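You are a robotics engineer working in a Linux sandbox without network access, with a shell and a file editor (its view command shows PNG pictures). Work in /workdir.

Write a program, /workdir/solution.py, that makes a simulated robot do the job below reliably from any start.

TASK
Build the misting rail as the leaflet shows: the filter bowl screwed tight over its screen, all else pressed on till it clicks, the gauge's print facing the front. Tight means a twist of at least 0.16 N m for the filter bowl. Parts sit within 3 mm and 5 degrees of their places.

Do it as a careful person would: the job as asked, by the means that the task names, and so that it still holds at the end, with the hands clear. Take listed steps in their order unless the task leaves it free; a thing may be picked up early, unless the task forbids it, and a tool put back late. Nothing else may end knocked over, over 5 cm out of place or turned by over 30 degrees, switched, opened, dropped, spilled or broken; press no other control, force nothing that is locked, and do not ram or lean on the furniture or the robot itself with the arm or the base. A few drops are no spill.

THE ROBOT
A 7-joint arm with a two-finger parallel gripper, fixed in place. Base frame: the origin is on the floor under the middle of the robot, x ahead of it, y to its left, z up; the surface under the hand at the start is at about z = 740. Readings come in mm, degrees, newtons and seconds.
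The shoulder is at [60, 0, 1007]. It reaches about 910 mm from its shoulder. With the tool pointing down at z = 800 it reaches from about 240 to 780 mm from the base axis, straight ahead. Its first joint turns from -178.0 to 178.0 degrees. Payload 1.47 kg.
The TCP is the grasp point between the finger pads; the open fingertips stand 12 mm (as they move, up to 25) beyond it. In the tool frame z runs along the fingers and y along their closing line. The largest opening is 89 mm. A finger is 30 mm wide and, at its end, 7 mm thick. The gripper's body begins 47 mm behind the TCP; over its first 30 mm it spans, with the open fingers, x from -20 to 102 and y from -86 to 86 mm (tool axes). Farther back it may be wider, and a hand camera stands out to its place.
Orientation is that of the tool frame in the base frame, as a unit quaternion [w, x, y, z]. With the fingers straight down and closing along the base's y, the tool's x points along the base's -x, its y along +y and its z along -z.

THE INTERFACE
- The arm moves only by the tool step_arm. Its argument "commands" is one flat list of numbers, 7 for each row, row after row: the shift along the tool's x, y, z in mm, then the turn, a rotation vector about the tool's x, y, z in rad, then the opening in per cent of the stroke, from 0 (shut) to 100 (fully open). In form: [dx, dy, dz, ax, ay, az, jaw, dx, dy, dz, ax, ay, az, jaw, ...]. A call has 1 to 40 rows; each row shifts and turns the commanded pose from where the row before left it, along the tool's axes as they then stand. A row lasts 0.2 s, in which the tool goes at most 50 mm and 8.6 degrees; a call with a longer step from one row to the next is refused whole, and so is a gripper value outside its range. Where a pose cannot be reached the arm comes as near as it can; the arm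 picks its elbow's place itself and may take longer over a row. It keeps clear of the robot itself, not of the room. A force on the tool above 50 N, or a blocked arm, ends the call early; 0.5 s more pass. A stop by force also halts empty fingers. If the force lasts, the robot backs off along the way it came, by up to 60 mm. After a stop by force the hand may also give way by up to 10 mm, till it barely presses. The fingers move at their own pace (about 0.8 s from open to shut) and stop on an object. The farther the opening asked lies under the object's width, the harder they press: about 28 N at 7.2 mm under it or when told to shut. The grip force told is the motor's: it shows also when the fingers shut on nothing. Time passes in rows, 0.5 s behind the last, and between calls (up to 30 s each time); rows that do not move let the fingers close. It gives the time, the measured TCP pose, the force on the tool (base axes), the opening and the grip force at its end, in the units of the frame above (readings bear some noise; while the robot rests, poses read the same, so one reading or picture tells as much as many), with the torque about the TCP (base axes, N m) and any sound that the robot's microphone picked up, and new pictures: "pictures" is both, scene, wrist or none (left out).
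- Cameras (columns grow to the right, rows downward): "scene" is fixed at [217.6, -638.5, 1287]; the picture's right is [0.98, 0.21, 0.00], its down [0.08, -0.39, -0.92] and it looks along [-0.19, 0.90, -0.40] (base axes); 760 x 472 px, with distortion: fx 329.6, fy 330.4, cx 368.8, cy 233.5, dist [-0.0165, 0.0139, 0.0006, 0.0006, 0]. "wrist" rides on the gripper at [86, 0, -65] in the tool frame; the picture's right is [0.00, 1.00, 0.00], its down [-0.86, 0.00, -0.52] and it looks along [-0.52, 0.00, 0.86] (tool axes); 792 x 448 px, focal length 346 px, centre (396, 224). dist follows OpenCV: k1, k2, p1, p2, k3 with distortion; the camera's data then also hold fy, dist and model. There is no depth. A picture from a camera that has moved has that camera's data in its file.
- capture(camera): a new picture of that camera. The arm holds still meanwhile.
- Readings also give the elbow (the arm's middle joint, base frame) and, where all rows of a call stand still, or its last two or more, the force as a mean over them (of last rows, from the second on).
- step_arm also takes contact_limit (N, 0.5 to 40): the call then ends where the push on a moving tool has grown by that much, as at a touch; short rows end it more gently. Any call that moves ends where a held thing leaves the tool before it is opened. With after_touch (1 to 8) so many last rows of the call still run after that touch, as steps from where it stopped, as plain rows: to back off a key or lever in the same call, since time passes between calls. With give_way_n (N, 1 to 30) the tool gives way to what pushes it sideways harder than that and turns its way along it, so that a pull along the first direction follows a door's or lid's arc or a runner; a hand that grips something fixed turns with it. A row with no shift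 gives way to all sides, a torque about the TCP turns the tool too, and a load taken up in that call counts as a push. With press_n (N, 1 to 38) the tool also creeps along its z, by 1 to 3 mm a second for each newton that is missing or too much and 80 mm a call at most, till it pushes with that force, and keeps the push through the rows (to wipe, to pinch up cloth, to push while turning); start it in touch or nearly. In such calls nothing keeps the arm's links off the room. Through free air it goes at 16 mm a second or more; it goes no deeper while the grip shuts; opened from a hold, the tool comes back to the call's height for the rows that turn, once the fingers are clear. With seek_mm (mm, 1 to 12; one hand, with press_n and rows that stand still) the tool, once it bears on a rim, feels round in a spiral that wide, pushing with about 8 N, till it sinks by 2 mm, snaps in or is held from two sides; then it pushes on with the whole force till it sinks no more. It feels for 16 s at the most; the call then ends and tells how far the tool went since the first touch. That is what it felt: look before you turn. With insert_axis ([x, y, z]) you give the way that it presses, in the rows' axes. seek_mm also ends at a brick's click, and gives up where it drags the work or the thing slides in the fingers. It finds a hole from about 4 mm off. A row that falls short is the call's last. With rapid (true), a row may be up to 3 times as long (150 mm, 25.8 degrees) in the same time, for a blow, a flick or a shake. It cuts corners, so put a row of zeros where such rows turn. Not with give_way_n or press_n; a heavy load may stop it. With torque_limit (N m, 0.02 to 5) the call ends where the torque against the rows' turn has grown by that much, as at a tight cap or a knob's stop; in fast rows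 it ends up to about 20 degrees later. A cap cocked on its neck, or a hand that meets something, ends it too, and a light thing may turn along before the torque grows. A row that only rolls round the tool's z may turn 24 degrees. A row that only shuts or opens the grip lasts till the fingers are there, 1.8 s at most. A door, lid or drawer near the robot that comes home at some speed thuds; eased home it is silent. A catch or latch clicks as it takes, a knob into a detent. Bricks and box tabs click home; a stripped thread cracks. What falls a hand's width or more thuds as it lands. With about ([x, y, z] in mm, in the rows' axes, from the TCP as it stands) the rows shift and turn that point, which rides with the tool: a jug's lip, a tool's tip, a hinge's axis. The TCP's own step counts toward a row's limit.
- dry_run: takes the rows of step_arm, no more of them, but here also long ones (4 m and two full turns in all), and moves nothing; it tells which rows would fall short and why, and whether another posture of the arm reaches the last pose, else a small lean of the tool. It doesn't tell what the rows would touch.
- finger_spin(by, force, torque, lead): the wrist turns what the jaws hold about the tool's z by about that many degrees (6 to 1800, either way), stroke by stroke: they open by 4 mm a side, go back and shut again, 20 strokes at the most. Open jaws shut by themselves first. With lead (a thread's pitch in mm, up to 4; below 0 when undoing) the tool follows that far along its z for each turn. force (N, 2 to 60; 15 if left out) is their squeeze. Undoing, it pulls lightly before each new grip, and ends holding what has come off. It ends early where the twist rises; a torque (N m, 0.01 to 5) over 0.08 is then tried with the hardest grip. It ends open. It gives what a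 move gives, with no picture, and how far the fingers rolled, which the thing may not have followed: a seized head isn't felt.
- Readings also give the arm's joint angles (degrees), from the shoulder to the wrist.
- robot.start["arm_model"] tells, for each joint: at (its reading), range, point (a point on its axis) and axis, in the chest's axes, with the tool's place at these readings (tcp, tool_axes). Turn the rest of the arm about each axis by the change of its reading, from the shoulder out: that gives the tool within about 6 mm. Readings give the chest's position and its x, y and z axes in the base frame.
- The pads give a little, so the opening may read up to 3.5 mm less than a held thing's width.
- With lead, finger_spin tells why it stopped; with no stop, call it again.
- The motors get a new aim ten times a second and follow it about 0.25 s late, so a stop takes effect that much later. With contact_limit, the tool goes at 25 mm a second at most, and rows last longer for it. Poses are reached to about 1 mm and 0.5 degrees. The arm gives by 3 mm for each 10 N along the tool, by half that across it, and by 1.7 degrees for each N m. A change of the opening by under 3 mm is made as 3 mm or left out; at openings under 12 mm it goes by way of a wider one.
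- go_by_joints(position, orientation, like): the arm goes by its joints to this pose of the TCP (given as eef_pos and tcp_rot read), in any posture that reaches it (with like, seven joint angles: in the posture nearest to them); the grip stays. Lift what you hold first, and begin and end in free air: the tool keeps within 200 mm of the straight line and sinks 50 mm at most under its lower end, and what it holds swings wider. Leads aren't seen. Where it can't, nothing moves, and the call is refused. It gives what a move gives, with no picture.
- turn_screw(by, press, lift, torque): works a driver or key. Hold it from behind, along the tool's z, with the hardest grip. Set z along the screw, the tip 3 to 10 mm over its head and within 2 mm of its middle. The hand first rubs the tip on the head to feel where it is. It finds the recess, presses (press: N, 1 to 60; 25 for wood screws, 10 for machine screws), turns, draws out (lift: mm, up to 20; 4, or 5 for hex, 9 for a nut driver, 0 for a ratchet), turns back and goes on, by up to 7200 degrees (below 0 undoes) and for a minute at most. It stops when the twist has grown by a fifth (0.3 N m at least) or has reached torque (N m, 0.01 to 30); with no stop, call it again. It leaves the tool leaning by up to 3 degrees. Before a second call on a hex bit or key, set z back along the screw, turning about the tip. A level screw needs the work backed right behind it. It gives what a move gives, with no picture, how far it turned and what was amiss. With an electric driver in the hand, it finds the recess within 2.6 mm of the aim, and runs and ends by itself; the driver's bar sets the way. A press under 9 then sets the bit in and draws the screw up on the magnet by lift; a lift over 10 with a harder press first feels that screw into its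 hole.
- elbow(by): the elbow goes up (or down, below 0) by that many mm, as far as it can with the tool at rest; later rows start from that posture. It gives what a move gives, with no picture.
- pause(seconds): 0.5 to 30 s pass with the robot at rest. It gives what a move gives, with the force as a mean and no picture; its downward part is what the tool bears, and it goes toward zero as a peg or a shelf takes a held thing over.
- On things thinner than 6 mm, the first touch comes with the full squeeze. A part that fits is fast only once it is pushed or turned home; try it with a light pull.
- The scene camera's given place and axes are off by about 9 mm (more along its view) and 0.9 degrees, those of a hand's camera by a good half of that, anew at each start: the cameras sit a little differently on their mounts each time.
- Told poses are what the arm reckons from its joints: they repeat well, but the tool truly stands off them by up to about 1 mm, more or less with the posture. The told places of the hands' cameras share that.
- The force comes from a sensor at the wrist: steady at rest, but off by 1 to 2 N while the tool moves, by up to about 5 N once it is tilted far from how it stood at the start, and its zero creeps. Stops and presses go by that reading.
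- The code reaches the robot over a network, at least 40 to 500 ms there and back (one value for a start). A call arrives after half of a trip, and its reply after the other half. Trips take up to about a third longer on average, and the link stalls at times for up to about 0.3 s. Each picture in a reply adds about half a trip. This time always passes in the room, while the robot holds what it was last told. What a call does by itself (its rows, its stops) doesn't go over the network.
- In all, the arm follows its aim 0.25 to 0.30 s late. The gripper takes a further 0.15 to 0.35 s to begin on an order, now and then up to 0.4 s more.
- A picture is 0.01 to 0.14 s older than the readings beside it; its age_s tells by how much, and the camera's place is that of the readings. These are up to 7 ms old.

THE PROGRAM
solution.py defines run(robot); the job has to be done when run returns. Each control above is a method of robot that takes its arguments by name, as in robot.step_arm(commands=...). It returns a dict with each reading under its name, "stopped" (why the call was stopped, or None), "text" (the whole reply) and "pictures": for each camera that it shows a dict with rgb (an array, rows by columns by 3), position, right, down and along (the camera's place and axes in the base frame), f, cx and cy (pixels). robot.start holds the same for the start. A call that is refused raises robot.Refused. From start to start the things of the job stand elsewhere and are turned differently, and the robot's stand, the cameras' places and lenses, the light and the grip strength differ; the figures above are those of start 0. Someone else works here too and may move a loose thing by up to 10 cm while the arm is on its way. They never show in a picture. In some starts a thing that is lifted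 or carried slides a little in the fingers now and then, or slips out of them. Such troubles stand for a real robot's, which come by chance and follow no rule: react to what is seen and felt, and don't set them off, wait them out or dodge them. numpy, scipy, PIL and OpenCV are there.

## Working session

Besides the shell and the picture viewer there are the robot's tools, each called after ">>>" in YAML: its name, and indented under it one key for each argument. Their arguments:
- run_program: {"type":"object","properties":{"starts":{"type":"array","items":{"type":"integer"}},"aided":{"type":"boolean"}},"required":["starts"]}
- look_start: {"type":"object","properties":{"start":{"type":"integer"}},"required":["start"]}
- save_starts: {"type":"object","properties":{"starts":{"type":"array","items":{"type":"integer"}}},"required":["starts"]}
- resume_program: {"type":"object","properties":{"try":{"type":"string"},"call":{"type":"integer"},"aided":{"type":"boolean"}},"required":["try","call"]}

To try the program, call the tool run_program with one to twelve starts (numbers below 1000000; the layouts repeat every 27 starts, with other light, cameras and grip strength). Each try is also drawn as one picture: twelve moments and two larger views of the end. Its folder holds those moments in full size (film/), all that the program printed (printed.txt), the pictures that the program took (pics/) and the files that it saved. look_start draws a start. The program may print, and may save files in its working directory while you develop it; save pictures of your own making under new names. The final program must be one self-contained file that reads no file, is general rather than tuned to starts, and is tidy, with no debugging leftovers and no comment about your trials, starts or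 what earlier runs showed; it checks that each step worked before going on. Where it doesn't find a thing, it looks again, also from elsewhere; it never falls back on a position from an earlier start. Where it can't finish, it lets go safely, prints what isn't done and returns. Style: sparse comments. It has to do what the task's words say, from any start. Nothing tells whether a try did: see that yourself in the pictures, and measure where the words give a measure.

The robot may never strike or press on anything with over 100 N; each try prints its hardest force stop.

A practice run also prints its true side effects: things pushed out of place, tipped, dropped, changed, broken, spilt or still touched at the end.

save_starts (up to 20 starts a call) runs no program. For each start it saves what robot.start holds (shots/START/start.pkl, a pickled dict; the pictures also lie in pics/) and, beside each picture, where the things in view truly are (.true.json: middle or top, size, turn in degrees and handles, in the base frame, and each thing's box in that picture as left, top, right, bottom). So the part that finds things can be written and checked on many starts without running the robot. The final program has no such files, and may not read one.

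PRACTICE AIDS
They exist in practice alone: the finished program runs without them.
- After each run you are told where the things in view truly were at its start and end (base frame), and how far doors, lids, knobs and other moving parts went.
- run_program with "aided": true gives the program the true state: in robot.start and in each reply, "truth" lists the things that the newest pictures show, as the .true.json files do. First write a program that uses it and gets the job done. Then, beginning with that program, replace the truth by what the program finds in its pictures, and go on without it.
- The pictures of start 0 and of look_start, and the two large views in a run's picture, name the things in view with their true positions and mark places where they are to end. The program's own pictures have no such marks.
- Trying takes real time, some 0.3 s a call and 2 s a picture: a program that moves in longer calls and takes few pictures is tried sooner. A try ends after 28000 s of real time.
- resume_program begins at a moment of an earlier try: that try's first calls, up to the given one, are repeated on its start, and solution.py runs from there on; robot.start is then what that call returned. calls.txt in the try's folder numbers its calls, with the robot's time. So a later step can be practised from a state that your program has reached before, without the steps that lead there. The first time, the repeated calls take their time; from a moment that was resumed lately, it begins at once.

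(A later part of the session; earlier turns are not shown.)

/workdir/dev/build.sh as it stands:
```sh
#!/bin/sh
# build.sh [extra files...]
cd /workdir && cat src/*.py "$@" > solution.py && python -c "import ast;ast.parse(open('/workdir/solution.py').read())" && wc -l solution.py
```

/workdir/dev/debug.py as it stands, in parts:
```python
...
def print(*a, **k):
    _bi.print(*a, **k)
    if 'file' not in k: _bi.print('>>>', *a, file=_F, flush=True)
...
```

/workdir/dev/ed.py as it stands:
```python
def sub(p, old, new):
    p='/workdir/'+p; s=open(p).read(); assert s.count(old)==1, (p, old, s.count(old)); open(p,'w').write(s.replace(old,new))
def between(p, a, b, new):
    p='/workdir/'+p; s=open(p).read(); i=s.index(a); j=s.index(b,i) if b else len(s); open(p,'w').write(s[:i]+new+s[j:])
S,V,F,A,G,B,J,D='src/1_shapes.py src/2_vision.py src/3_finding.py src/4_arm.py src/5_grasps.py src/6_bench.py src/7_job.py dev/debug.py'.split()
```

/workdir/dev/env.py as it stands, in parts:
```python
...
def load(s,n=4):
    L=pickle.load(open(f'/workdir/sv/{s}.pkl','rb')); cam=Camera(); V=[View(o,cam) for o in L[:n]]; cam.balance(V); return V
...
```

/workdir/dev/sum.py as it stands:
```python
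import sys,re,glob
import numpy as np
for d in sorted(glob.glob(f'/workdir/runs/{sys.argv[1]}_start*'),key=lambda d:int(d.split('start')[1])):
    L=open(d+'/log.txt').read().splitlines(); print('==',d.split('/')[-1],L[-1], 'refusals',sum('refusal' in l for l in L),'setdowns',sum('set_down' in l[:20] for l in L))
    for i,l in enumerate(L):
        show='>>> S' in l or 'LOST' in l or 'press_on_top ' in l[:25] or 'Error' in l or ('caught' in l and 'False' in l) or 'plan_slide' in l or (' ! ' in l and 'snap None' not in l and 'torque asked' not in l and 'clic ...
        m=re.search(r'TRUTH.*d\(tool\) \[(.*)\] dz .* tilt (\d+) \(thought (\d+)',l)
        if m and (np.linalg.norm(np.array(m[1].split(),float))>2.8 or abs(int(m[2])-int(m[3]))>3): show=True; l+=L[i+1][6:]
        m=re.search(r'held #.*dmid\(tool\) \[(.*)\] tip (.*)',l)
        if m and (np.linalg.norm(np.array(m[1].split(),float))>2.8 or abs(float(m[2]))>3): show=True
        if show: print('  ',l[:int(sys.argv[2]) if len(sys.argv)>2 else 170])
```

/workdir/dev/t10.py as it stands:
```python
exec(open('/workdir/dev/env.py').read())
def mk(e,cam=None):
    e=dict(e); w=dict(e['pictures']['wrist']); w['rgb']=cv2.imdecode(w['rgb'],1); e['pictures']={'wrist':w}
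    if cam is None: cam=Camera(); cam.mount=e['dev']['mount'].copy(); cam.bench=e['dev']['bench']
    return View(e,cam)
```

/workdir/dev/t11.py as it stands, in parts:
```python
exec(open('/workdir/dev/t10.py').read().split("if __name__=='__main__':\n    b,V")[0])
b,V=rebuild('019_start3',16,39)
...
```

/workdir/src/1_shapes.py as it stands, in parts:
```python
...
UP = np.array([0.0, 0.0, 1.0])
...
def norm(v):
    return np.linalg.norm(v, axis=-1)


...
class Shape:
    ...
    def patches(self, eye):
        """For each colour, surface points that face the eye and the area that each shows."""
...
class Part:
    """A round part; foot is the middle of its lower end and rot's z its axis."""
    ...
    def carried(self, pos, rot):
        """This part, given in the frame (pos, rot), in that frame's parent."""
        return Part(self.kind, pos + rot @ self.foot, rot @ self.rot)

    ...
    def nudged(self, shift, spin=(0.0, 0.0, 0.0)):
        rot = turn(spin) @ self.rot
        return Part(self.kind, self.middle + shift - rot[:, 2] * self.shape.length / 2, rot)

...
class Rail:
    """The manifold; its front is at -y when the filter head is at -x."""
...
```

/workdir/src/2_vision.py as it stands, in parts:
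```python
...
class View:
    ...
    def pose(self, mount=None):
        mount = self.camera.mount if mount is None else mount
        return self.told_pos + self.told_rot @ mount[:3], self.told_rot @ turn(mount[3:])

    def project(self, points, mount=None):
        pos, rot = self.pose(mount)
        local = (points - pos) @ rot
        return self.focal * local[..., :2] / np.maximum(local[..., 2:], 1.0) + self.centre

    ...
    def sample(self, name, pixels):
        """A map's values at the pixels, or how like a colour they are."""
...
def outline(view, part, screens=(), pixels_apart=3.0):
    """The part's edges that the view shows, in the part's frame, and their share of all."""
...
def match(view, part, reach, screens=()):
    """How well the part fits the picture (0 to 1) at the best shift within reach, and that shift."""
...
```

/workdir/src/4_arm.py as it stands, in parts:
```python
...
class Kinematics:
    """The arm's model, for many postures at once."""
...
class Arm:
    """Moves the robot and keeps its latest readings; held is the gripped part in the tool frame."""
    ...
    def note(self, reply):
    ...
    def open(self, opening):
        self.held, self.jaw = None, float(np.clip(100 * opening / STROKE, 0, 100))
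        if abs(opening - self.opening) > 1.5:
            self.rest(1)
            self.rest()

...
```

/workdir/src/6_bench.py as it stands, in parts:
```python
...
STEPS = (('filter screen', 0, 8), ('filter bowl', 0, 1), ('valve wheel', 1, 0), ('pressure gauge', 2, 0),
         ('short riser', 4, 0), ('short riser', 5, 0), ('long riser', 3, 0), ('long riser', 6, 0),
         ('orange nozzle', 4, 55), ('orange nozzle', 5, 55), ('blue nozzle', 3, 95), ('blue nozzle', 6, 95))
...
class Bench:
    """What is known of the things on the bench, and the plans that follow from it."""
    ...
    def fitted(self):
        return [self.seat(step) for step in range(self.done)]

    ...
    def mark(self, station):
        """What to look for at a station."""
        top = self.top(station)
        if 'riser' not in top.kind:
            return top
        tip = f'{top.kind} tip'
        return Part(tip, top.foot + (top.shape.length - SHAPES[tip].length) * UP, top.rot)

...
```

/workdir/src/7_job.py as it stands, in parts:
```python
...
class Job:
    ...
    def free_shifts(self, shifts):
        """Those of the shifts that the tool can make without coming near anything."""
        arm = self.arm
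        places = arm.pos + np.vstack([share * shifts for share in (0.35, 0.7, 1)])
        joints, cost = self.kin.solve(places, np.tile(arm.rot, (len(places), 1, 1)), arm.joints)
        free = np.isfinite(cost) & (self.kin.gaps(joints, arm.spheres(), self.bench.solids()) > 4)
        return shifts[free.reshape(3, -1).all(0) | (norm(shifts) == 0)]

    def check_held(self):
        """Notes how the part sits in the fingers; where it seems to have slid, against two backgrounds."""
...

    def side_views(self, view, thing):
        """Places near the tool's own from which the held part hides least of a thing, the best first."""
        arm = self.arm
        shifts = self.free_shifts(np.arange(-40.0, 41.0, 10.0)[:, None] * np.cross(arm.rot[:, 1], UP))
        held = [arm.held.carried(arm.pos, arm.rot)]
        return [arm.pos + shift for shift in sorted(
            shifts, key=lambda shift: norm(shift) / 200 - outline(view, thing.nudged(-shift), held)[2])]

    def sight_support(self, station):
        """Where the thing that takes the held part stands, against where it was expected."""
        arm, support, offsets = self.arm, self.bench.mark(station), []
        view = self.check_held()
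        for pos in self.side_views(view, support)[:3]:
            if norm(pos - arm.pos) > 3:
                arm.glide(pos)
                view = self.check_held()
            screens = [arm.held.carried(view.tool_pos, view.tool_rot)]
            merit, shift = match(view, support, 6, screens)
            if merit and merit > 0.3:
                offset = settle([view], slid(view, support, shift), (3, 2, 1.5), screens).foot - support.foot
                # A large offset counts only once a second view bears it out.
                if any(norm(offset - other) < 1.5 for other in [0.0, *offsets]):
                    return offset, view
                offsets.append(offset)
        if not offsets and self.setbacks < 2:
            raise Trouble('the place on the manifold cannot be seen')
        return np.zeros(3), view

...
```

>>> run_program:
  starts: [231,232,233,234,236,237,238]

```text
start 231: the program ran to its end; ended at 1017 s after 558 calls; force stops 0; side effects: none; picture: runs/052_start231/film.png
truly, at the start (base frame, mm): mist manifold middle [666.0, 78.0, 768.0], turned 97.0 degrees; filter screen middle [662.0, 475.0, 757.0], turned 73.0 degrees; filter bowl middle [601.0, 431.0, 767.0], turned -84.0 degrees; valve wheel middle [698.0, 354.0, 753.0], turned -119.0 degrees; pressure gauge middle [613.0, 355.0, 755.0], turned 42.0 degrees; long riser middle [465.0, 215.0, 808.0], turned -92.0 degrees; blue nozzle middle [523.0, 269.0, 750.0], turned 27.0 degrees; short riser middle [460.0, 83.0, 788.0], turned -92.0 degrees; orange nozzle middle [485.0, -53.0, 750.0], turned 172.0 degrees; short riser middle [462.0, 127.0, 788.0], turned -92.0 degrees; orange nozzle middle [417.0, -8.0, 750.0], turned -77.0 degrees; long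 riser middle [463.0, 171.0, 808.0], turned -92.0 degrees; blue nozzle middle [576.0, 196.0, 750.0], turned 99.0 degrees; peg strip middle [462.0, 149.0, 753.0], turned -92.0 degrees
truly, at the end (base frame, mm): mist manifold middle [666.0, 78.0, 768.0], turned 97.0 degrees; filter screen middle [681.0, -52.0, 801.0], turned 16.0 degrees; filter bowl middle [682.0, -53.0, 804.0], turned -128.0 degrees; valve wheel middle [675.0, 2.0, 789.0], turned 158.0 degrees; pressure gauge middle [668.0, 57.0, 791.0], turned 97.0 degrees; long riser middle [647.0, 231.0, 830.0], turned -100.0 degrees; blue nozzle middle [662.0, 106.0, 885.0], turned -174.0 degrees; short riser middle [657.0, 148.0, 810.0], turned -85.0 degrees; orange nozzle middle [652.0, 190.0, 845.0], turned -176.0 degrees; short riser middle [652.0, 190.0, 810.0], turned -85.0 degrees; orange nozzle middle [657.0, 148.0, 845.0], turned 178.0 degrees; long riser middle [662.0, 106.0, 830.0], turned -105.0 degrees; blue nozzle middle [648.0, 231.0, 885.0], turned 133.0 degrees
Setback: the filter bowl is not where it was seen.
Setback: the place on the manifold cannot be seen.
Setback: the long riser left the fingers.
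The misting rail is built.

start 232: the program ran to its end; ended at 1003 s after 539 calls; force stops 0; side effects: none; picture: runs/052_start232/film.png
truly, at the start (base frame, mm): mist manifold middle [608.0, 194.0, 768.0], turned -102.0 degrees; filter screen middle [405.0, 380.0, 757.0], turned -87.0 degrees; filter bowl middle [601.0, 456.0, 767.0], turned -117.0 degrees; valve wheel middle [446.0, 208.0, 753.0], turned 57.0 degrees; pressure gauge middle [466.0, 352.0, 755.0], turned 126.0 degrees; long riser middle [411.0, 119.0, 808.0], turned -96.0 degrees; blue nozzle middle [595.0, -78.0, 750.0], turned 67.0 degrees; short riser middle [397.0, -12.0, 788.0], turned -96.0 degrees; orange nozzle middle [470.0, -11.0, 750.0], turned 114.0 degrees; short riser middle [402.0, 31.0, 788.0], turned -96.0 degrees; orange nozzle middle [471.0, -127.0, 750.0], turned -31.0 degrees; long riser middle [407.0, 75.0, 808.0], turned -96.0 degrees; blue nozzle middle [453.0, -75.0, 750.0], turned 162.0 degrees; peg strip middle [404.0, 53.0, 753.0], turned -96.0 degrees; blue seedling pot middle [428.0, 610.0, 787.0], turned 9.0 degrees; pink seedling pot middle [528.0, 625.0, 787.0], turned -9.0 degrees
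truly, at the end (base frame, mm): mist manifold middle [608.0, 194.0, 768.0], turned -102.0 degrees; filter screen middle [634.0, 323.0, 801.0], turned -110.0 degrees; filter bowl middle [635.0, 323.0, 804.0], turned -135.0 degrees; valve wheel middle [624.0, 270.0, 789.0], turned -171.0 degrees; pressure gauge middle [612.0, 216.0, 791.0], turned -103.0 degrees; long riser middle [602.0, 167.0, 830.0], turned -99.0 degrees; blue nozzle middle [602.0, 166.0, 885.0], turned 93.0 degrees; short riser middle [593.0, 126.0, 810.0], turned -79.0 degrees; orange nozzle middle [584.0, 85.0, 845.0], turned -102.0 degrees; short riser middle [584.0, 85.0, 810.0], turned -110.0 degrees; orange nozzle middle [593.0, 126.0, 845.0], turned -157.0 degrees; long riser middle [575.0, 44.0, 830.0], turned -108.0 degrees; blue nozzle middle [576.0, 44.0, 885.0], turned -82.0 degrees; peg strip middle [404.0, 53.0, 753.0], turned -96.0 degrees
Setback: the valve wheel left the fingers.
Setback: the long riser left the fingers.
The misting rail is built.

start 233: the program ran to its end; ended at 959 s after 497 calls; force stops 0; side effects: none; picture: runs/052_start233/film.png
truly, at the start (base frame, mm): mist manifold middle [640.0, 229.0, 768.0], turned 130.0 degrees; filter screen middle [263.0, 453.0, 757.0], turned -114.0 degrees; filter bowl middle [383.0, 491.0, 759.0], turned 80.0 degrees; valve wheel middle [271.0, 569.0, 753.0], turned 135.0 degrees; pressure gauge middle [298.0, 292.0, 755.0], turned -22.0 degrees; long riser middle [441.0, 163.0, 808.0], turned -37.0 degrees; blue nozzle middle [542.0, -31.0, 750.0], turned 88.0 degrees; short riser middle [547.0, 84.0, 788.0], turned -37.0 degrees; orange nozzle middle [563.0, 153.0, 750.0], turned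 -17.0 degrees; short riser middle [511.0, 110.0, 788.0], turned -37.0 degrees; orange nozzle middle [410.0, 377.0, 750.0], turned 94.0 degrees; long riser middle [476.0, 137.0, 808.0], turned -37.0 degrees; blue nozzle middle [623.0, 30.0, 750.0], turned 161.0 degrees; misting rail leaflet middle [684.0, 446.0, 873.0], turned -43.0 degrees; peg strip middle [494.0, 124.0, 753.0], turned -37.0 degrees
truly, at the end (base frame, mm): mist manifold middle [640.0, 229.0, 768.0], turned 130.0 degrees; filter screen middle [724.0, 127.0, 801.0], turned -163.0 degrees; filter bowl middle [724.0, 128.0, 804.0], turned -69.0 degrees; valve wheel middle [689.0, 170.0, 789.0], turned 95.0 degrees; pressure gauge middle [654.0, 212.0, 791.0], turned 130.0 degrees; long riser middle [542.0, 348.0, 830.0], turned -27.0 degrees; blue nozzle middle [542.0, 348.0, 885.0], turned -139.0 degrees; short riser middle [596.0, 283.0, 810.0], turned -17.0 degrees; orange nozzle middle [569.0, 316.0, 845.0], turned 116.0 degrees; short riser middle [569.0, 316.0, 810.0], turned -68.0 degrees; orange nozzle middle [595.0, 283.0, 845.0], turned -141.0 degrees; long riser middle [622.0, 251.0, 830.0], turned -27.0 degrees; blue nozzle middle [622.0, 251.0, 885.0], turned -151.0 degrees
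The misting rail is built.

start 234: the program ran to its end; ended at 1117 s after 533 calls; force stops 0; side effects: none; picture: runs/052_start234/film.png
truly, at the start (base frame, mm): mist manifold middle [622.0, 249.0, 768.0], turned -85.0 degrees; filter screen middle [583.0, 540.0, 757.0], turned -96.0 degrees; filter bowl middle [559.0, 477.0, 759.0], turned -47.0 degrees; valve wheel middle [434.0, 476.0, 753.0], turned -29.0 degrees; pressure gauge middle [447.0, 334.0, 755.0], turned 137.0 degrees; long riser middle [419.0, 255.0, 808.0], turned -87.0 degrees; blue nozzle middle [423.0, -10.0, 750.0], turned -170.0 degrees; short riser middle [426.0, 123.0, 788.0], turned -87.0 degrees; orange nozzle middle [530.0, 8.0, 750.0], turned -64.0 degrees; short riser middle [423.0, 167.0, 788.0], turned -87.0 degrees; orange nozzle middle [341.0, 143.0, 750.0], turned -89.0 degrees; long riser middle [421.0, 211.0, 808.0], turned -87.0 degrees; blue nozzle middle [469.0, 39.0, 750.0], turned 112.0 degrees; peg strip middle [422.0, 189.0, 753.0], turned -87.0 degrees
truly, at the end (base frame, mm): mist manifold middle [622.0, 249.0, 768.0], turned -85.0 degrees; filter screen middle [611.0, 381.0, 801.0], turned -122.0 degrees; filter bowl middle [611.0, 381.0, 804.0], turned -79.0 degrees; valve wheel middle [615.0, 326.0, 789.0], turned -75.0 degrees; pressure gauge middle [620.0, 271.0, 791.0], turned -84.0 degrees; long riser middle [635.0, 96.0, 830.0], turned -113.0 degrees; blue nozzle middle [635.0, 96.0, 885.0], turned -74.0 degrees; short riser middle [628.0, 179.0, 810.0], turned -93.0 degrees; orange nozzle middle [628.0, 179.0, 845.0], turned -164.0 degrees; short riser middle [631.0, 137.0, 810.0], turned -113.0 degrees; orange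 nozzle middle [631.0, 137.0, 845.0], turned -75.0 degrees; long riser middle [624.0, 221.0, 830.0], turned -92.0 degrees; blue nozzle middle [624.0, 221.0, 885.0], turned -156.0 degrees
The misting rail is built.

start 236: the program ran to its end; ended at 1252 s after 676 calls; force stops 0; side effects: none; picture: runs/052_start236/film.png
truly, at the start (base frame, mm): mist manifold middle [646.0, 283.0, 768.0], turned -96.0 degrees; filter screen middle [494.0, 547.0, 757.0], turned 74.0 degrees; filter bowl middle [627.0, 640.0, 759.0], turned 55.0 degrees; valve wheel middle [401.0, 399.0, 753.0], turned 125.0 degrees; pressure gauge middle [429.0, 510.0, 755.0], turned -71.0 degrees; long riser middle [472.0, 383.0, 808.0], turned -92.0 degrees; blue nozzle middle [487.0, 480.0, 750.0], turned 163.0 degrees; short riser middle [468.0, 251.0, 788.0], turned -92.0 degrees; orange nozzle middle [544.0, 276.0, 750.0], turned 130.0 degrees; short riser middle [469.0, 295.0, 788.0], turned -92.0 degrees; orange nozzle middle [446.0, 186.0, 750.0], turned -172.0 degrees; long riser middle [471.0, 339.0, 808.0], turned -92.0 degrees; blue nozzle middle [384.0, 216.0, 750.0], turned 168.0 degrees; peg strip middle [470.0, 317.0, 753.0], turned -92.0 degrees
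truly, at the end (base frame, mm): mist manifold middle [605.0, 284.0, 768.0], turned -96.0 degrees; filter screen middle [619.0, 414.0, 801.0], turned 50.0 degrees; filter bowl middle [619.0, 415.0, 804.0], turned 145.0 degrees; valve wheel middle [613.0, 361.0, 789.0], turned -79.0 degrees; pressure gauge middle [607.0, 306.0, 791.0], turned -96.0 degrees; long riser middle [602.0, 256.0, 830.0], turned -108.0 degrees; blue nozzle middle [602.0, 256.0, 885.0], turned 113.0 degrees; short riser middle [597.0, 214.0, 810.0], turned -99.0 degrees; orange nozzle middle [593.0, 173.0, 845.0], turned -109.0 degrees; short riser middle [593.0, 173.0, 810.0], turned -87.0 degrees; orange nozzle middle [597.0, 214.0, 845.0], turned 162.0 degrees; long riser middle [588.0, 131.0, 830.0], turned -120.0 degrees; blue nozzle middle [588.0, 131.0, 885.0], turned -89.0 degrees
Setback: the valve wheel is not where it was seen.
The misting rail is built.

start 237: the program ran to its end; ended at 1240 s after 628 calls; force stops 0; side effects: none; picture: runs/052_start237/film.png
truly, at the start (base frame, mm): mist manifold middle [622.0, 329.0, 768.0], turned -90.0 degrees; filter screen middle [654.0, 550.0, 757.0], turned -155.0 degrees; filter bowl middle [718.0, 559.0, 759.0], turned -9.0 degrees; valve wheel middle [478.0, 489.0, 753.0], turned 112.0 degrees; pressure gauge middle [493.0, 562.0, 755.0], turned -139.0 degrees; long riser middle [526.0, 415.0, 808.0], turned -99.0 degrees; blue nozzle middle [701.0, 214.0, 750.0], turned 149.0 degrees; short riser middle [506.0, 285.0, 788.0], turned -99.0 degrees; orange nozzle middle [412.0, 151.0, 750.0], turned -101.0 degrees; short riser middle [512.0, 328.0, 788.0], turned -99.0 degrees; orange nozzle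 middle [443.0, 49.0, 750.0], turned -135.0 degrees; long riser middle [519.0, 372.0, 808.0], turned -99.0 degrees; blue nozzle middle [449.0, 316.0, 750.0], turned -106.0 degrees
truly, at the end (base frame, mm): mist manifold middle [605.0, 304.0, 768.0], turned -90.0 degrees; filter screen middle [603.0, 436.0, 801.0], turned -76.0 degrees; filter bowl middle [604.0, 436.0, 804.0], turned -175.0 degrees; valve wheel middle [605.0, 381.0, 789.0], turned -7.0 degrees; pressure gauge middle [605.0, 326.0, 791.0], turned -89.0 degrees; long riser middle [605.0, 276.0, 830.0], turned -109.0 degrees; blue nozzle middle [606.0, 150.0, 885.0], turned -32.0 degrees; short riser middle [606.0, 234.0, 810.0], turned -109.0 degrees; orange nozzle middle [606.0, 192.0, 845.0], turned -90.0 degrees; short riser middle [606.0, 192.0, 810.0], turned -88.0 degrees; orange nozzle middle [606.0, 234.0, 845.0], turned -158.0 degrees; long riser middle [606.0, 150.0, 830.0], turned -118.0 degrees; blue nozzle middle [605.0, 276.0, 885.0], turned 123.0 degrees
The misting rail is built.

start 238: the program ran to its end; ended at 1094 s after 628 calls; force stops 0; side effects: none; picture: runs/052_start238/film.png
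truly, at the start (base frame, mm): mist manifold middle [676.0, 333.0, 768.0], turned -89.0 degrees; filter screen middle [551.0, 447.0, 757.0], turned 15.0 degrees; valve wheel middle [444.0, 190.0, 753.0], turned 109.0 degrees; pressure gauge middle [564.0, 504.0, 755.0], turned -23.0 degrees; long riser middle [538.0, 369.0, 808.0], turned -92.0 degrees; blue nozzle middle [484.0, 75.0, 750.0], turned -151.0 degrees; short riser middle [533.0, 238.0, 788.0], turned -92.0 degrees; orange nozzle middle [608.0, 21.0, 750.0], turned -13.0 degrees; short riser middle [535.0, 282.0, 788.0], turned -92.0 degrees; orange nozzle middle [593.0, 179.0, 750.0], turned 59.0 degrees; long riser middle [536.0, 326.0, 808.0], turned -92.0 degrees; blue nozzle middle [615.0, 105.0, 750.0], turned 109.0 degrees; pale slat middle [673.0, -295.0, 747.0], turned 1.0 degrees
truly, at the end (base frame, mm): mist manifold middle [630.0, 282.0, 768.0], turned -88.0 degrees; filter screen middle [626.0, 413.0, 801.0], turned 0.0 degrees; filter bowl middle [626.0, 414.0, 804.0], turned -43.0 degrees; valve wheel middle [628.0, 359.0, 789.0], turned 150.0 degrees; pressure gauge middle [629.0, 304.0, 791.0], turned -89.0 degrees; long riser middle [631.0, 254.0, 830.0], turned -99.0 degrees; blue nozzle middle [631.0, 254.0, 885.0], turned 145.0 degrees; short riser middle [632.0, 212.0, 810.0], turned -101.0 degrees; orange nozzle middle [632.0, 212.0, 845.0], turned -169.0 degrees; short riser middle [633.0, 170.0, 810.0], turned -78.0 degrees; orange nozzle middle [633.0, 170.0, 845.0], turned -120.0 degrees; long riser middle [634.0, 128.0, 830.0], turned -112.0 degrees; blue nozzle middle [634.0, 127.0, 885.0], turned 40.0 degrees
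Setback: the blue nozzle left the fingers.
The misting rail is built.
```

```bash
cd /workdir && python3 dev/sum.py 052; grep -n -B12 -A12 "cannot be seen" runs/052_start231/log.txt | cut -c1-170; grep -n -B3 -A4 "valve wheel is not" runs/052_start236/log.txt | cut -c1-170
```

```text
== 052_start231 [1017] END done 12 cpu 98 refusals 2 setdowns 1
   >>> Setback: the filter bowl is not where it was seen.
   >>> Setback: the place on the manifold cannot be seen.
   [643]    ! None the held thing left the tool; the commanded pose is now the measured one
   [643]   LOST long riser from [464.3 214.9 906.2] at [599.6 233.  929.6] ['run', 'build', 'next_step', 'fit', 'carry', 'travel', 'swing'] 0.0 | grasp_force: 20.7 | joint a
   >>> Setback: the long riser left the fingers.
   [763]   held #63 n1 m0.53 dmid(tool) [-2.2  0.4 -2.2] tip -3.0
== 052_start232 [1002] END done 12 cpu 89 refusals 2 setdowns 0
   [313]    ! None the held thing left the tool; the commanded pose is now the measured one
   [313]   LOST valve wheel from [446.2 208.  818.3] at [562.5 250.9 843.1] ['run', 'build', 'next_step', 'fit', 'carry', 'travel', 'swing'] grasp_force: 21.2 | joint angles
   >>> Setback: the valve wheel left the fingers.
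   [610]    ! None the held thing left the tool; the commanded pose is now the measured one
   [610]   LOST long riser from [406.5  75.1 906.6] at [547.1  50.6 927.4] ['run', 'build', 'next_step', 'fit', 'carry', 'travel', 'swing'] dth: 0.0 | grasp_force: 20.1 | jo
   >>> Setback: the long riser left the fingers.
   [905] caught  -> False z 883.2 
   [921] caught  -> False z 884.2 
== 052_start233 [959] END done 12 cpu 53 refusals 3 setdowns 1
== 052_start234 [1117] END done 12 cpu 58 refusals 4 setdowns 2
== 052_start236 [1252] END done 12 cpu 101 refusals 2 setdowns 5
   [100] plan_slide (696.00) -> ([-45.   5.   0.] (orange nozzle@[551.4 264.7 750. ]/[-0.64, 0.76, 0.0]) .)  
   >>> Setback: the valve wheel is not where it was seen.
   [1068] caught  -> False z 847.4 
   [1084] caught  -> False z 847.2 
== 052_start237 [1240] END done 12 cpu 97 refusals 2 setdowns 5
   [100] plan_slide (696.00) -> ([-15. -35.   0.] () .)  
== 052_start238 [1094] END done 12 cpu 68 refusals 2 setdowns 3
   [91] plan_slide (696.00) -> ([-45. -65.   0.] (orange nozzle@[585.4 166.2 750. ]/[0.51, 0.86, 0.0] blue nozzle@[618.5  91.3 750. ]/[-0.33, 0.94, 0.0]) .)  
   [152]    ! None the held thing left the tool; the commanded pose is now the measured one
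   [152]   LOST blue nozzle from [616.1 100.3 812.7] at [591.9  88.8 814.3] ['draw_rail_nearer', 'move_aside', 'g', 'set_down', 'carry', 'travel', 'swing'] ipper_width: 0.0 
   >>> Setback: the blue nozzle left the fingers.
   [157] plan_slide (696.00) -> ([-45. -65.   0.] () .)  
   [991]   held #62 n1 m0.61 dmid(tool) [-2.   1.1 -1.8] tip -0.0
   [994]   held #63 n2 m0.61 dmid(tool) [-1.9  1.2 -1.8] tip -0.0
67-[466]   press from depth allowance 6.0
68-[471]    ! snap None
69-[471]   bear 30: moved [ 0.5  0.4 -1.6] F [-2.8 -0.4 17.2] 5s
70-[471]   bear 16: moved [0. 0. 0.] F [-2.8 -0.4 17.2] 0s
71-[475]   LANDED short riser lean 0 err x 0.2 y -0.8 z -0.6
72-[475]   bear 0.5: moved [0. 0. 0.] F [1.9 0.9 1.1] 0s
73-[480] plan (short riser@[461.1 128.1 755. ] short riser@[652.1 188.9 776. ] ()) -> (hold(-15,w16,c1.9) . . None)  
74-[484] sight  -> (0.65 short riser@[461.4 126.7 755. ]) #42 
75-[495]   shut 15.6
76-[501]   held #43 n1 m0.65 dmid(tool) [0.  0.1 0. ] tip -0.0
77-[504]   held #44 n1 m0.60 dmid(tool) [ 0.1 -0.   0.1] tip -0.0
78-[508]   held #45 n1 m0.61 dmid(tool) [ 0.3 -0.   0.2] tip -0.0
79:>>> Setback: the place on the manifold cannot be seen.
80-[514]   feel False left [ 0.1  0.6 -0.2] F [ 0.1 -0.  -0.3]
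81-[518]   held #46 n1 m0.54 dmid(tool) [-0.6  0.5 -0.5] tip -0.0
82-[526]   feel True left [0.2 0.1 9.5] F [ 0.1 -0.1 -0. ]
83-[526]   bear 0.5: moved [0. 0. 0.] F [ 0.  -0.   0.2] 0s
84-[531] set_down  -> None short riser@[553.2  24.4 740. ] 
85-[531] put_back () -> None  
86-[538] locate_rail () -> None [664.9  80.6  96.8] 
87-[538] plan (short riser@[553.2  24.4 740. ] short riser@[651.9 188.9 776. ] ()) -> (hold(0,w16,c1.9) . . None)  
88-[543] sight  -> (0.66 short riser@[553.4  24.1 740. ]) #49 
89-[553]   shut 15.6
90-[561]   held #50 n1 m0.60 dmid(tool) [0.  0.2 0. ] tip 0.0
91-[561] sight_support  -> ([0.2 0.3 0. ] .)  
68-[558] plan (valve wheel@[400.4 398.7 740. ] valve wheel@[613.  360.3 776. ] ()) -> (hold(0,w32,c1.3) . . None)  
69-[566] sight  -> (0.53 valve wheel@[400.9 398.9 740. ]) #38 
70-[577]   shut 0.0
71:>>> Setback: the valve wheel is not where it was seen.
72-[618] examine (valve wheel@[424.9 417.7 740. ] 0.73) -> (0.67 valve wheel@[425.3 417.9 740. ]) #44 4s
73-[618] adopt  -> None [] 
74-[618] plan (valve wheel@[425.3 417.9 740. ] valve wheel@[613.  360.3 776. ] ()) -> (hold(-15,w32,c1.5) . . None)  
75-[628] sight  -> (0.61 valve wheel@[424.9 418.  740. ]) #45 
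```

```bash
cd /workdir && python3 dev/lv.py 052_start231 c 40 41 43 44 45 50 2>&1 | tail -3; cat > /tmp/a.py <<'EOF'
exec(open('/workdir/dev/t10.py').read())
L=pickle.load(open('/workdir/runs/052_start231/L.pkl','rb'))
for i in (43,44,45,50):
    e=L[i]; v=mk(e); r=Rail(*e['dev']['rail']); p=r.stations[5]; h=Part(*e['dev']['held']).carried(v.tool_pos,v.tool_rot)
    print(i,match(v,p,6,[h]),outline(v,p,[h])[2],[(c,np.median(v.sample('tone',v.project(p.foot+s@p.rot.T)),0)) for c,s,a in p.shape.patches((v.pose()[0]-p.foot)@p.rot)])
EOF
python3 /tmp/a.py
```

```text
43 (0.2018485161800676, array([0.  , 6.67])) 1.0 [('brass', array([-0.43, -0.01,  0.04], dtype=float32))]
44 (0.19175699881157723, array([-4.8 , 11.21])) 1.0 [('brass', array([-0.63, -0.02,  0.03], dtype=float32))]
45 (0.24782121045813718, array([-1.,  0.])) 1.0 [('brass', array([-0.15,  0.05, -0.1 ], dtype=float32))]
50 (0.7379842662719088, array([0., 1.])) 1.0 [('brass', array([-0.02,  0.21, -0.65], dtype=float32))]
```

View /workdir/pics/m.png

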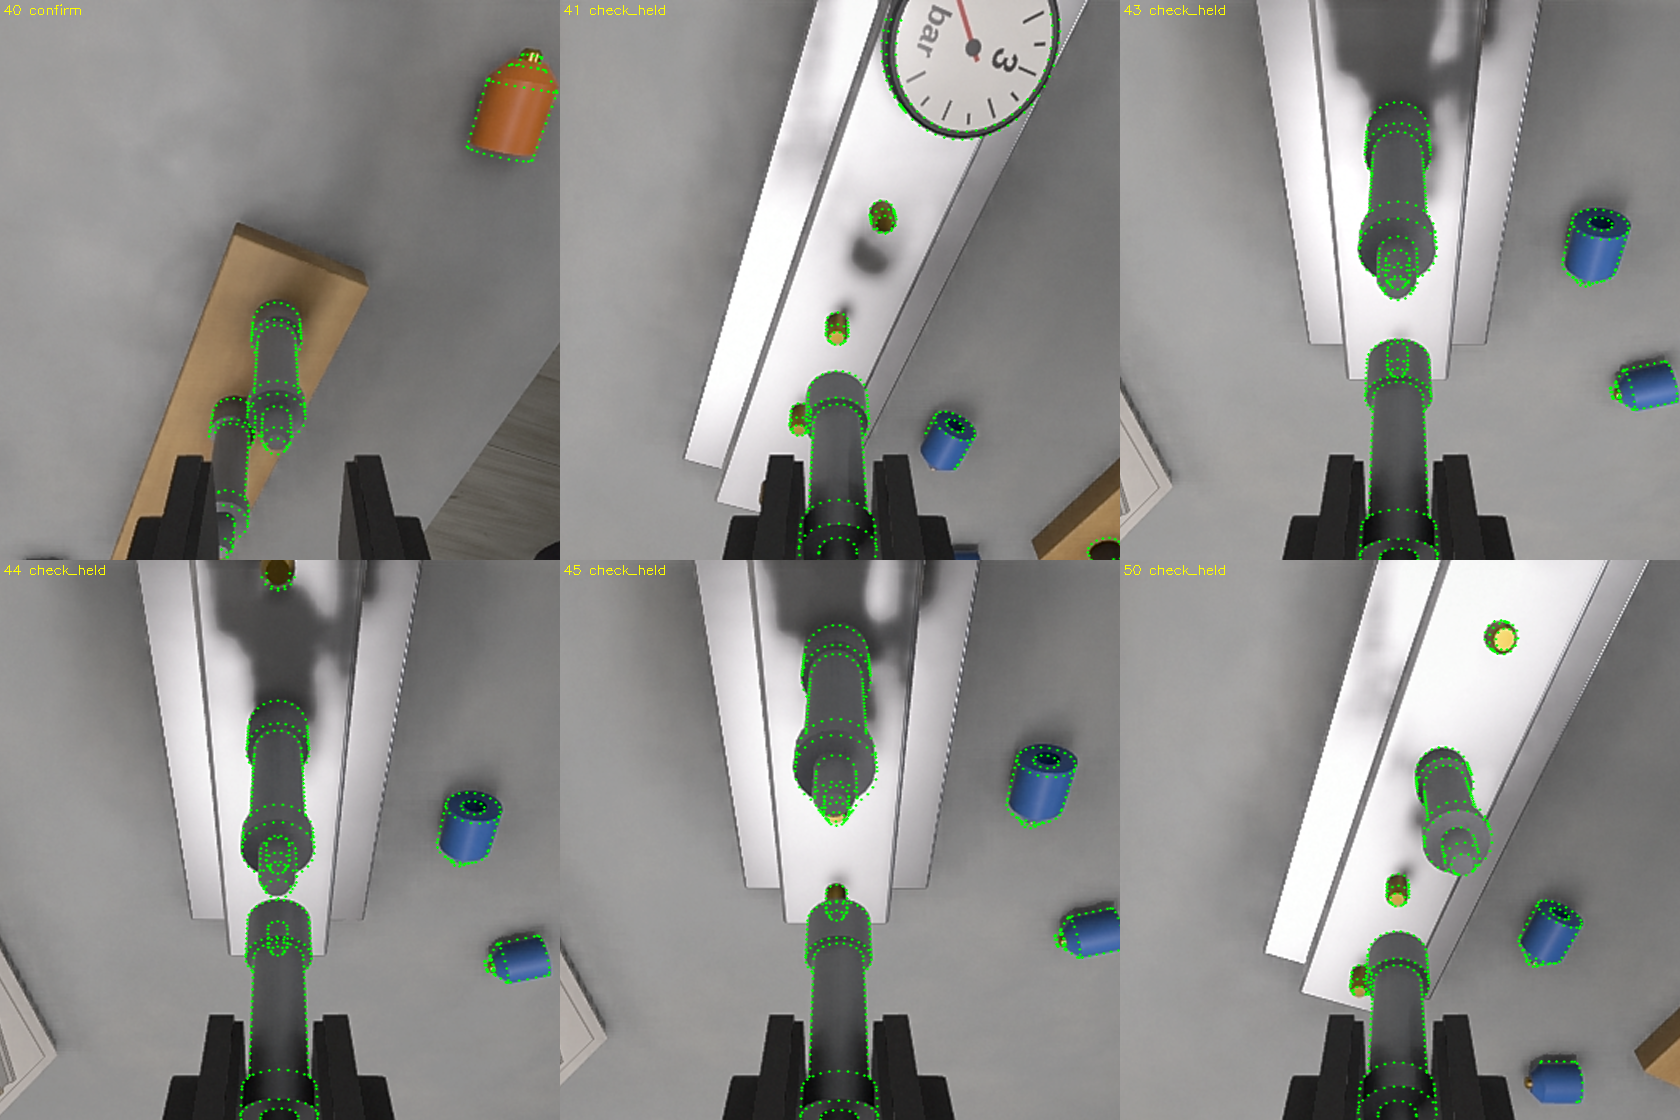

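```bash
cd /workdir && cat > /tmp/e.py <<'EOF'
exec(open('/workdir/dev/ed.py').read())
between(J,'    def side_views(','        for pos in self.side_views','''    def side_views(self, view, thing, neighbours):
        """Places near the tool's own from which the held part and the neighbours hide least of a thing."""
        arm, closing = self.arm, self.arm.rot[:, 1]
        steps = np.array(list(itertools.product(range(-40, 41, 10), (-25, 0, 25))))
        held = arm.held.carried(arm.pos, arm.rot)

        def cost(shift):
            screens = [held] + [part.nudged(-shift) for part in neighbours]
            return norm(shift) / 200 + abs(shift @ closing) / 200 - outline(view, thing.nudged(-shift), screens)[2]
        shifts = self.free_shifts(steps @ np.array([np.cross(closing, UP), closing]))
        return [arm.pos + shift for shift in sorted(shifts, key=cost)]

    def sight_support(self, station):
        """Where the thing that takes the held part stands, against where it was expected."""
        arm, support, offsets = self.arm, self.bench.mark(station), []
        neighbours = [part for part in self.bench.fitted() if 10 < norm((part.foot - support.foot)[:2]) < 110]
        view = self.check_held()
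''')
sub(J,"self.side_views(view, support)[:3]","self.side_views(view, support, neighbours)[:3]")
sub(J,"screens = [arm.held.carried(view.tool_pos, view.tool_rot)]","screens = [arm.held.carried(view.tool_pos, view.tool_rot)] + neighbours")
EOF
python3 /tmp/e.py; cat > /tmp/a.py <<'EOF'
exec(open('/workdir/dev/t10.py').read())
import types
st=pickle.load(open(sorted(glob.glob('/workdir/shots/*/start.pkl'))[0],'rb')); kin=Kinematics(st)
for run in ('052_start231','052_start238','052_start233'):
  L=pickle.load(open(f'/workdir/runs/{run}/L.pkl','rb')); last=None
  for i,e in enumerate(L):
    d=e['dev']
    if 'sight_support' not in d['who'] or d['done']==last: continue
    last=d['done']; v=mk(e); j=Job.__new__(Job); j.kin=kin; j.bench=b=Bench(kin); b.rail=Rail(*d['rail']); b.done=d['done']; b.loose=[Part(*x) for x in d['loose']]
    a=j.arm=Arm.__new__(Arm); a.held=None; a.clicks=0; a.note(e); a.held=Part(*d['held'])
    sup=b.mark(STEPS[b.done][1]); nb=[p for p in b.fitted() if 10<norm((p.foot-sup.foot)[:2])<110]
    t=time.time(); S=j.side_views(v,sup,nb); t=time.time()-t
    scr=[a.held.carried(a.pos,a.rot)]+nb
    print(run,i,b.done,f'{t:.1f}s',[((s-a.pos)@a.rot)[:2].round() for s in S[:3]],round(outline(v,sup,scr)[2],2),match(v,sup,6,scr)[0])
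EOF
python3 /tmp/a.py
```

```text
052_start231 22 0 0.0s [array([-10.,   0.]), array([0., 0.]), array([-19.,  -0.])] 0.93 0.7506652952764398
052_start231 32 1 0.0s [array([-20.,   0.]), array([-30.,  -0.]), array([-40.,  -0.])] 0.54 0.652210946451275
052_start231 35 2 0.0s [array([0., 0.]), array([-10.,  -0.]), array([-19.,   0.])] 1.0 0.7259711463581583
052_start231 39 3 0.0s [array([0., 0.]), array([10., -0.]), array([-10.,   0.])] 1.0 0.7193473506605386
052_start231 41 4 0.0s [array([0., 0.]), array([10.,  0.]), array([-10.,  -0.])] 1.0 0.7351614597969399
052_start231 43 5 0.0s [array([-29.,  -0.]), array([-39.,   0.]), array([-19., -25.])] 0.0 None
052_start231 52 6 0.0s [array([0., 0.]), array([-10.,   0.]), array([ -0., -25.])] 1.0 0.7869991856295827
052_start231 61 7 0.0s [array([0., 0.]), array([-10.,   0.]), array([-20.,   0.])] 1.0 0.7747019060831156
052_start231 63 8 0.0s [array([0., 0.]), array([3., 0.]), array([ 5., -0.])] 1.0 0.5981655459066909
052_start231 66 9 0.0s [array([0., 0.]), array([ 3., -0.]), array([ 5., -0.])] 1.0 0.6034266504154333
052_start231 68 10 0.1s [array([0., 0.]), array([3., 0.]), array([5., 0.])] 1.0 0.7283899991321806
052_start231 71 11 0.1s [array([0., 0.]), array([ 3., -0.]), array([5., 0.])] 1.0 0.6827729093087144
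052_start238 27 0 0.0s [array([0., 0.]), array([10.,  0.]), array([-10.,  -0.])] 1.0 0.7171812323427722
052_start238 33 1 0.0s [array([-10.,  -0.]), array([-10.,  25.]), array([-20.,  25.])] 0.51 0.6955633232295809
052_start238 36 2 0.0s [array([0., 0.]), array([10., -0.]), array([-10.,   0.])] 1.0 0.7124511946288026
052_start238 40 3 0.0s [array([0., 0.]), array([10., -0.]), array([-10.,   0.])] 1.0 0.6583631188272658
052_start238 42 4 0.0s [array([0., 0.]), array([-10.,  -0.]), array([-20.,  -0.])] 1.0 0.7125266484093832
052_start238 44 5 0.0s [array([0., 0.]), array([-10.,  -0.]), array([-19.,   0.])] 1.0 0.7036302569437942
052_start238 46 6 0.0s [array([0., 0.]), array([-10.,   0.]), array([-20.,   0.])] 1.0 0.7271121058437077
052_start238 48 7 0.0s [array([0., 0.]), array([-10.,  -0.]), array([-20.,   0.])] 1.0 0.7417985161875689
052_start238 50 8 0.0s [array([ 5., -0.]), array([10., -0.]), array([15.,  0.])] 0.7 0.564055825241381
052_start238 54 9 0.0s [array([0., 0.]), array([-3.,  0.])] 1.0 0.5945691163909631
052_start238 62 10 0.1s [array([0., 0.]), array([-0., -0.]), array([0., 0.])] 1.0 0.7016517713712949
052_start238 65 11 0.1s [array([0., 0.]), array([0., 0.]), array([ 0., -0.])] 1.0 0.6821028413143364
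052_start233 22 0 0.0s [array([0., 0.]), array([-10.,   0.]), array([10., -0.])] 1.0 0.7639005176782504
052_start233 26 1 0.0s [array([-20.,  -0.]), array([-30.,   0.]), array([-40.,  -0.])] 0.52 0.6554542660046604
052_start233 29 2 0.0s [array([0., 0.]), array([-10.,   0.]), array([-20.,   0.])] 1.0 0.6909285323593487
052_start233 33 3 0.0s [array([0., 0.]), array([-10.,   0.]), array([-20.,   0.])] 1.0 0.6973785300106219
052_start233 35 4 0.0s [array([0., 0.]), array([-10.,   0.]), array([-20.,   0.])] 1.0 0.7097339633866937
052_start233 37 5 0.0s [array([-10.,   0.]), array([0., 0.]), array([-19.,   0.])] 0.9 0.7141522542622873
052_start233 39 6 0.0s [array([0., 0.]), array([-10.,   0.]), array([-20.,  -0.])] 1.0 0.6494962898211605
052_start233 41 7 0.0s [array([0., 0.]), array([-10.,   0.]), array([  0., -25.])] 1.0 0.7554727522512074
052_start233 43 8 0.0s [array([5., 0.]), array([10.,  0.]), array([15., -0.])] 0.73 0.5321747421057367
052_start233 46 9 0.0s [array([0., 0.])] 0.97 0.7066807998986365
052_start233 48 10 0.1s [array([0., 0.]), array([ 3., -0.]), array([5., 0.])] 1.0 0.6995965996598387
052_start233 50 11 0.1s [array([0., 0.]), array([3., 0.]), array([ 5., -0.])] 1.0 0.723260886059284
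```

```bash
cd /workdir && dev/build.sh dev/debug.py; cat > dev/chk.py <<'EOF'
import sys,glob,os
print(os.listdir(sorted(glob.glob(f'/workdir/runs/{sys.argv[1]}_start*'))[0]))
EOF
python3 dev/chk.py 052; df -h /workdir | tail -1
```

```text
2286 solution.py
['log.txt', 'film', 'calls.txt', 'solution.py', 'L.pkl', 'printed.txt', 'pics', 'film.png']
/dev/vda        252G   14G   68G  17% /
```

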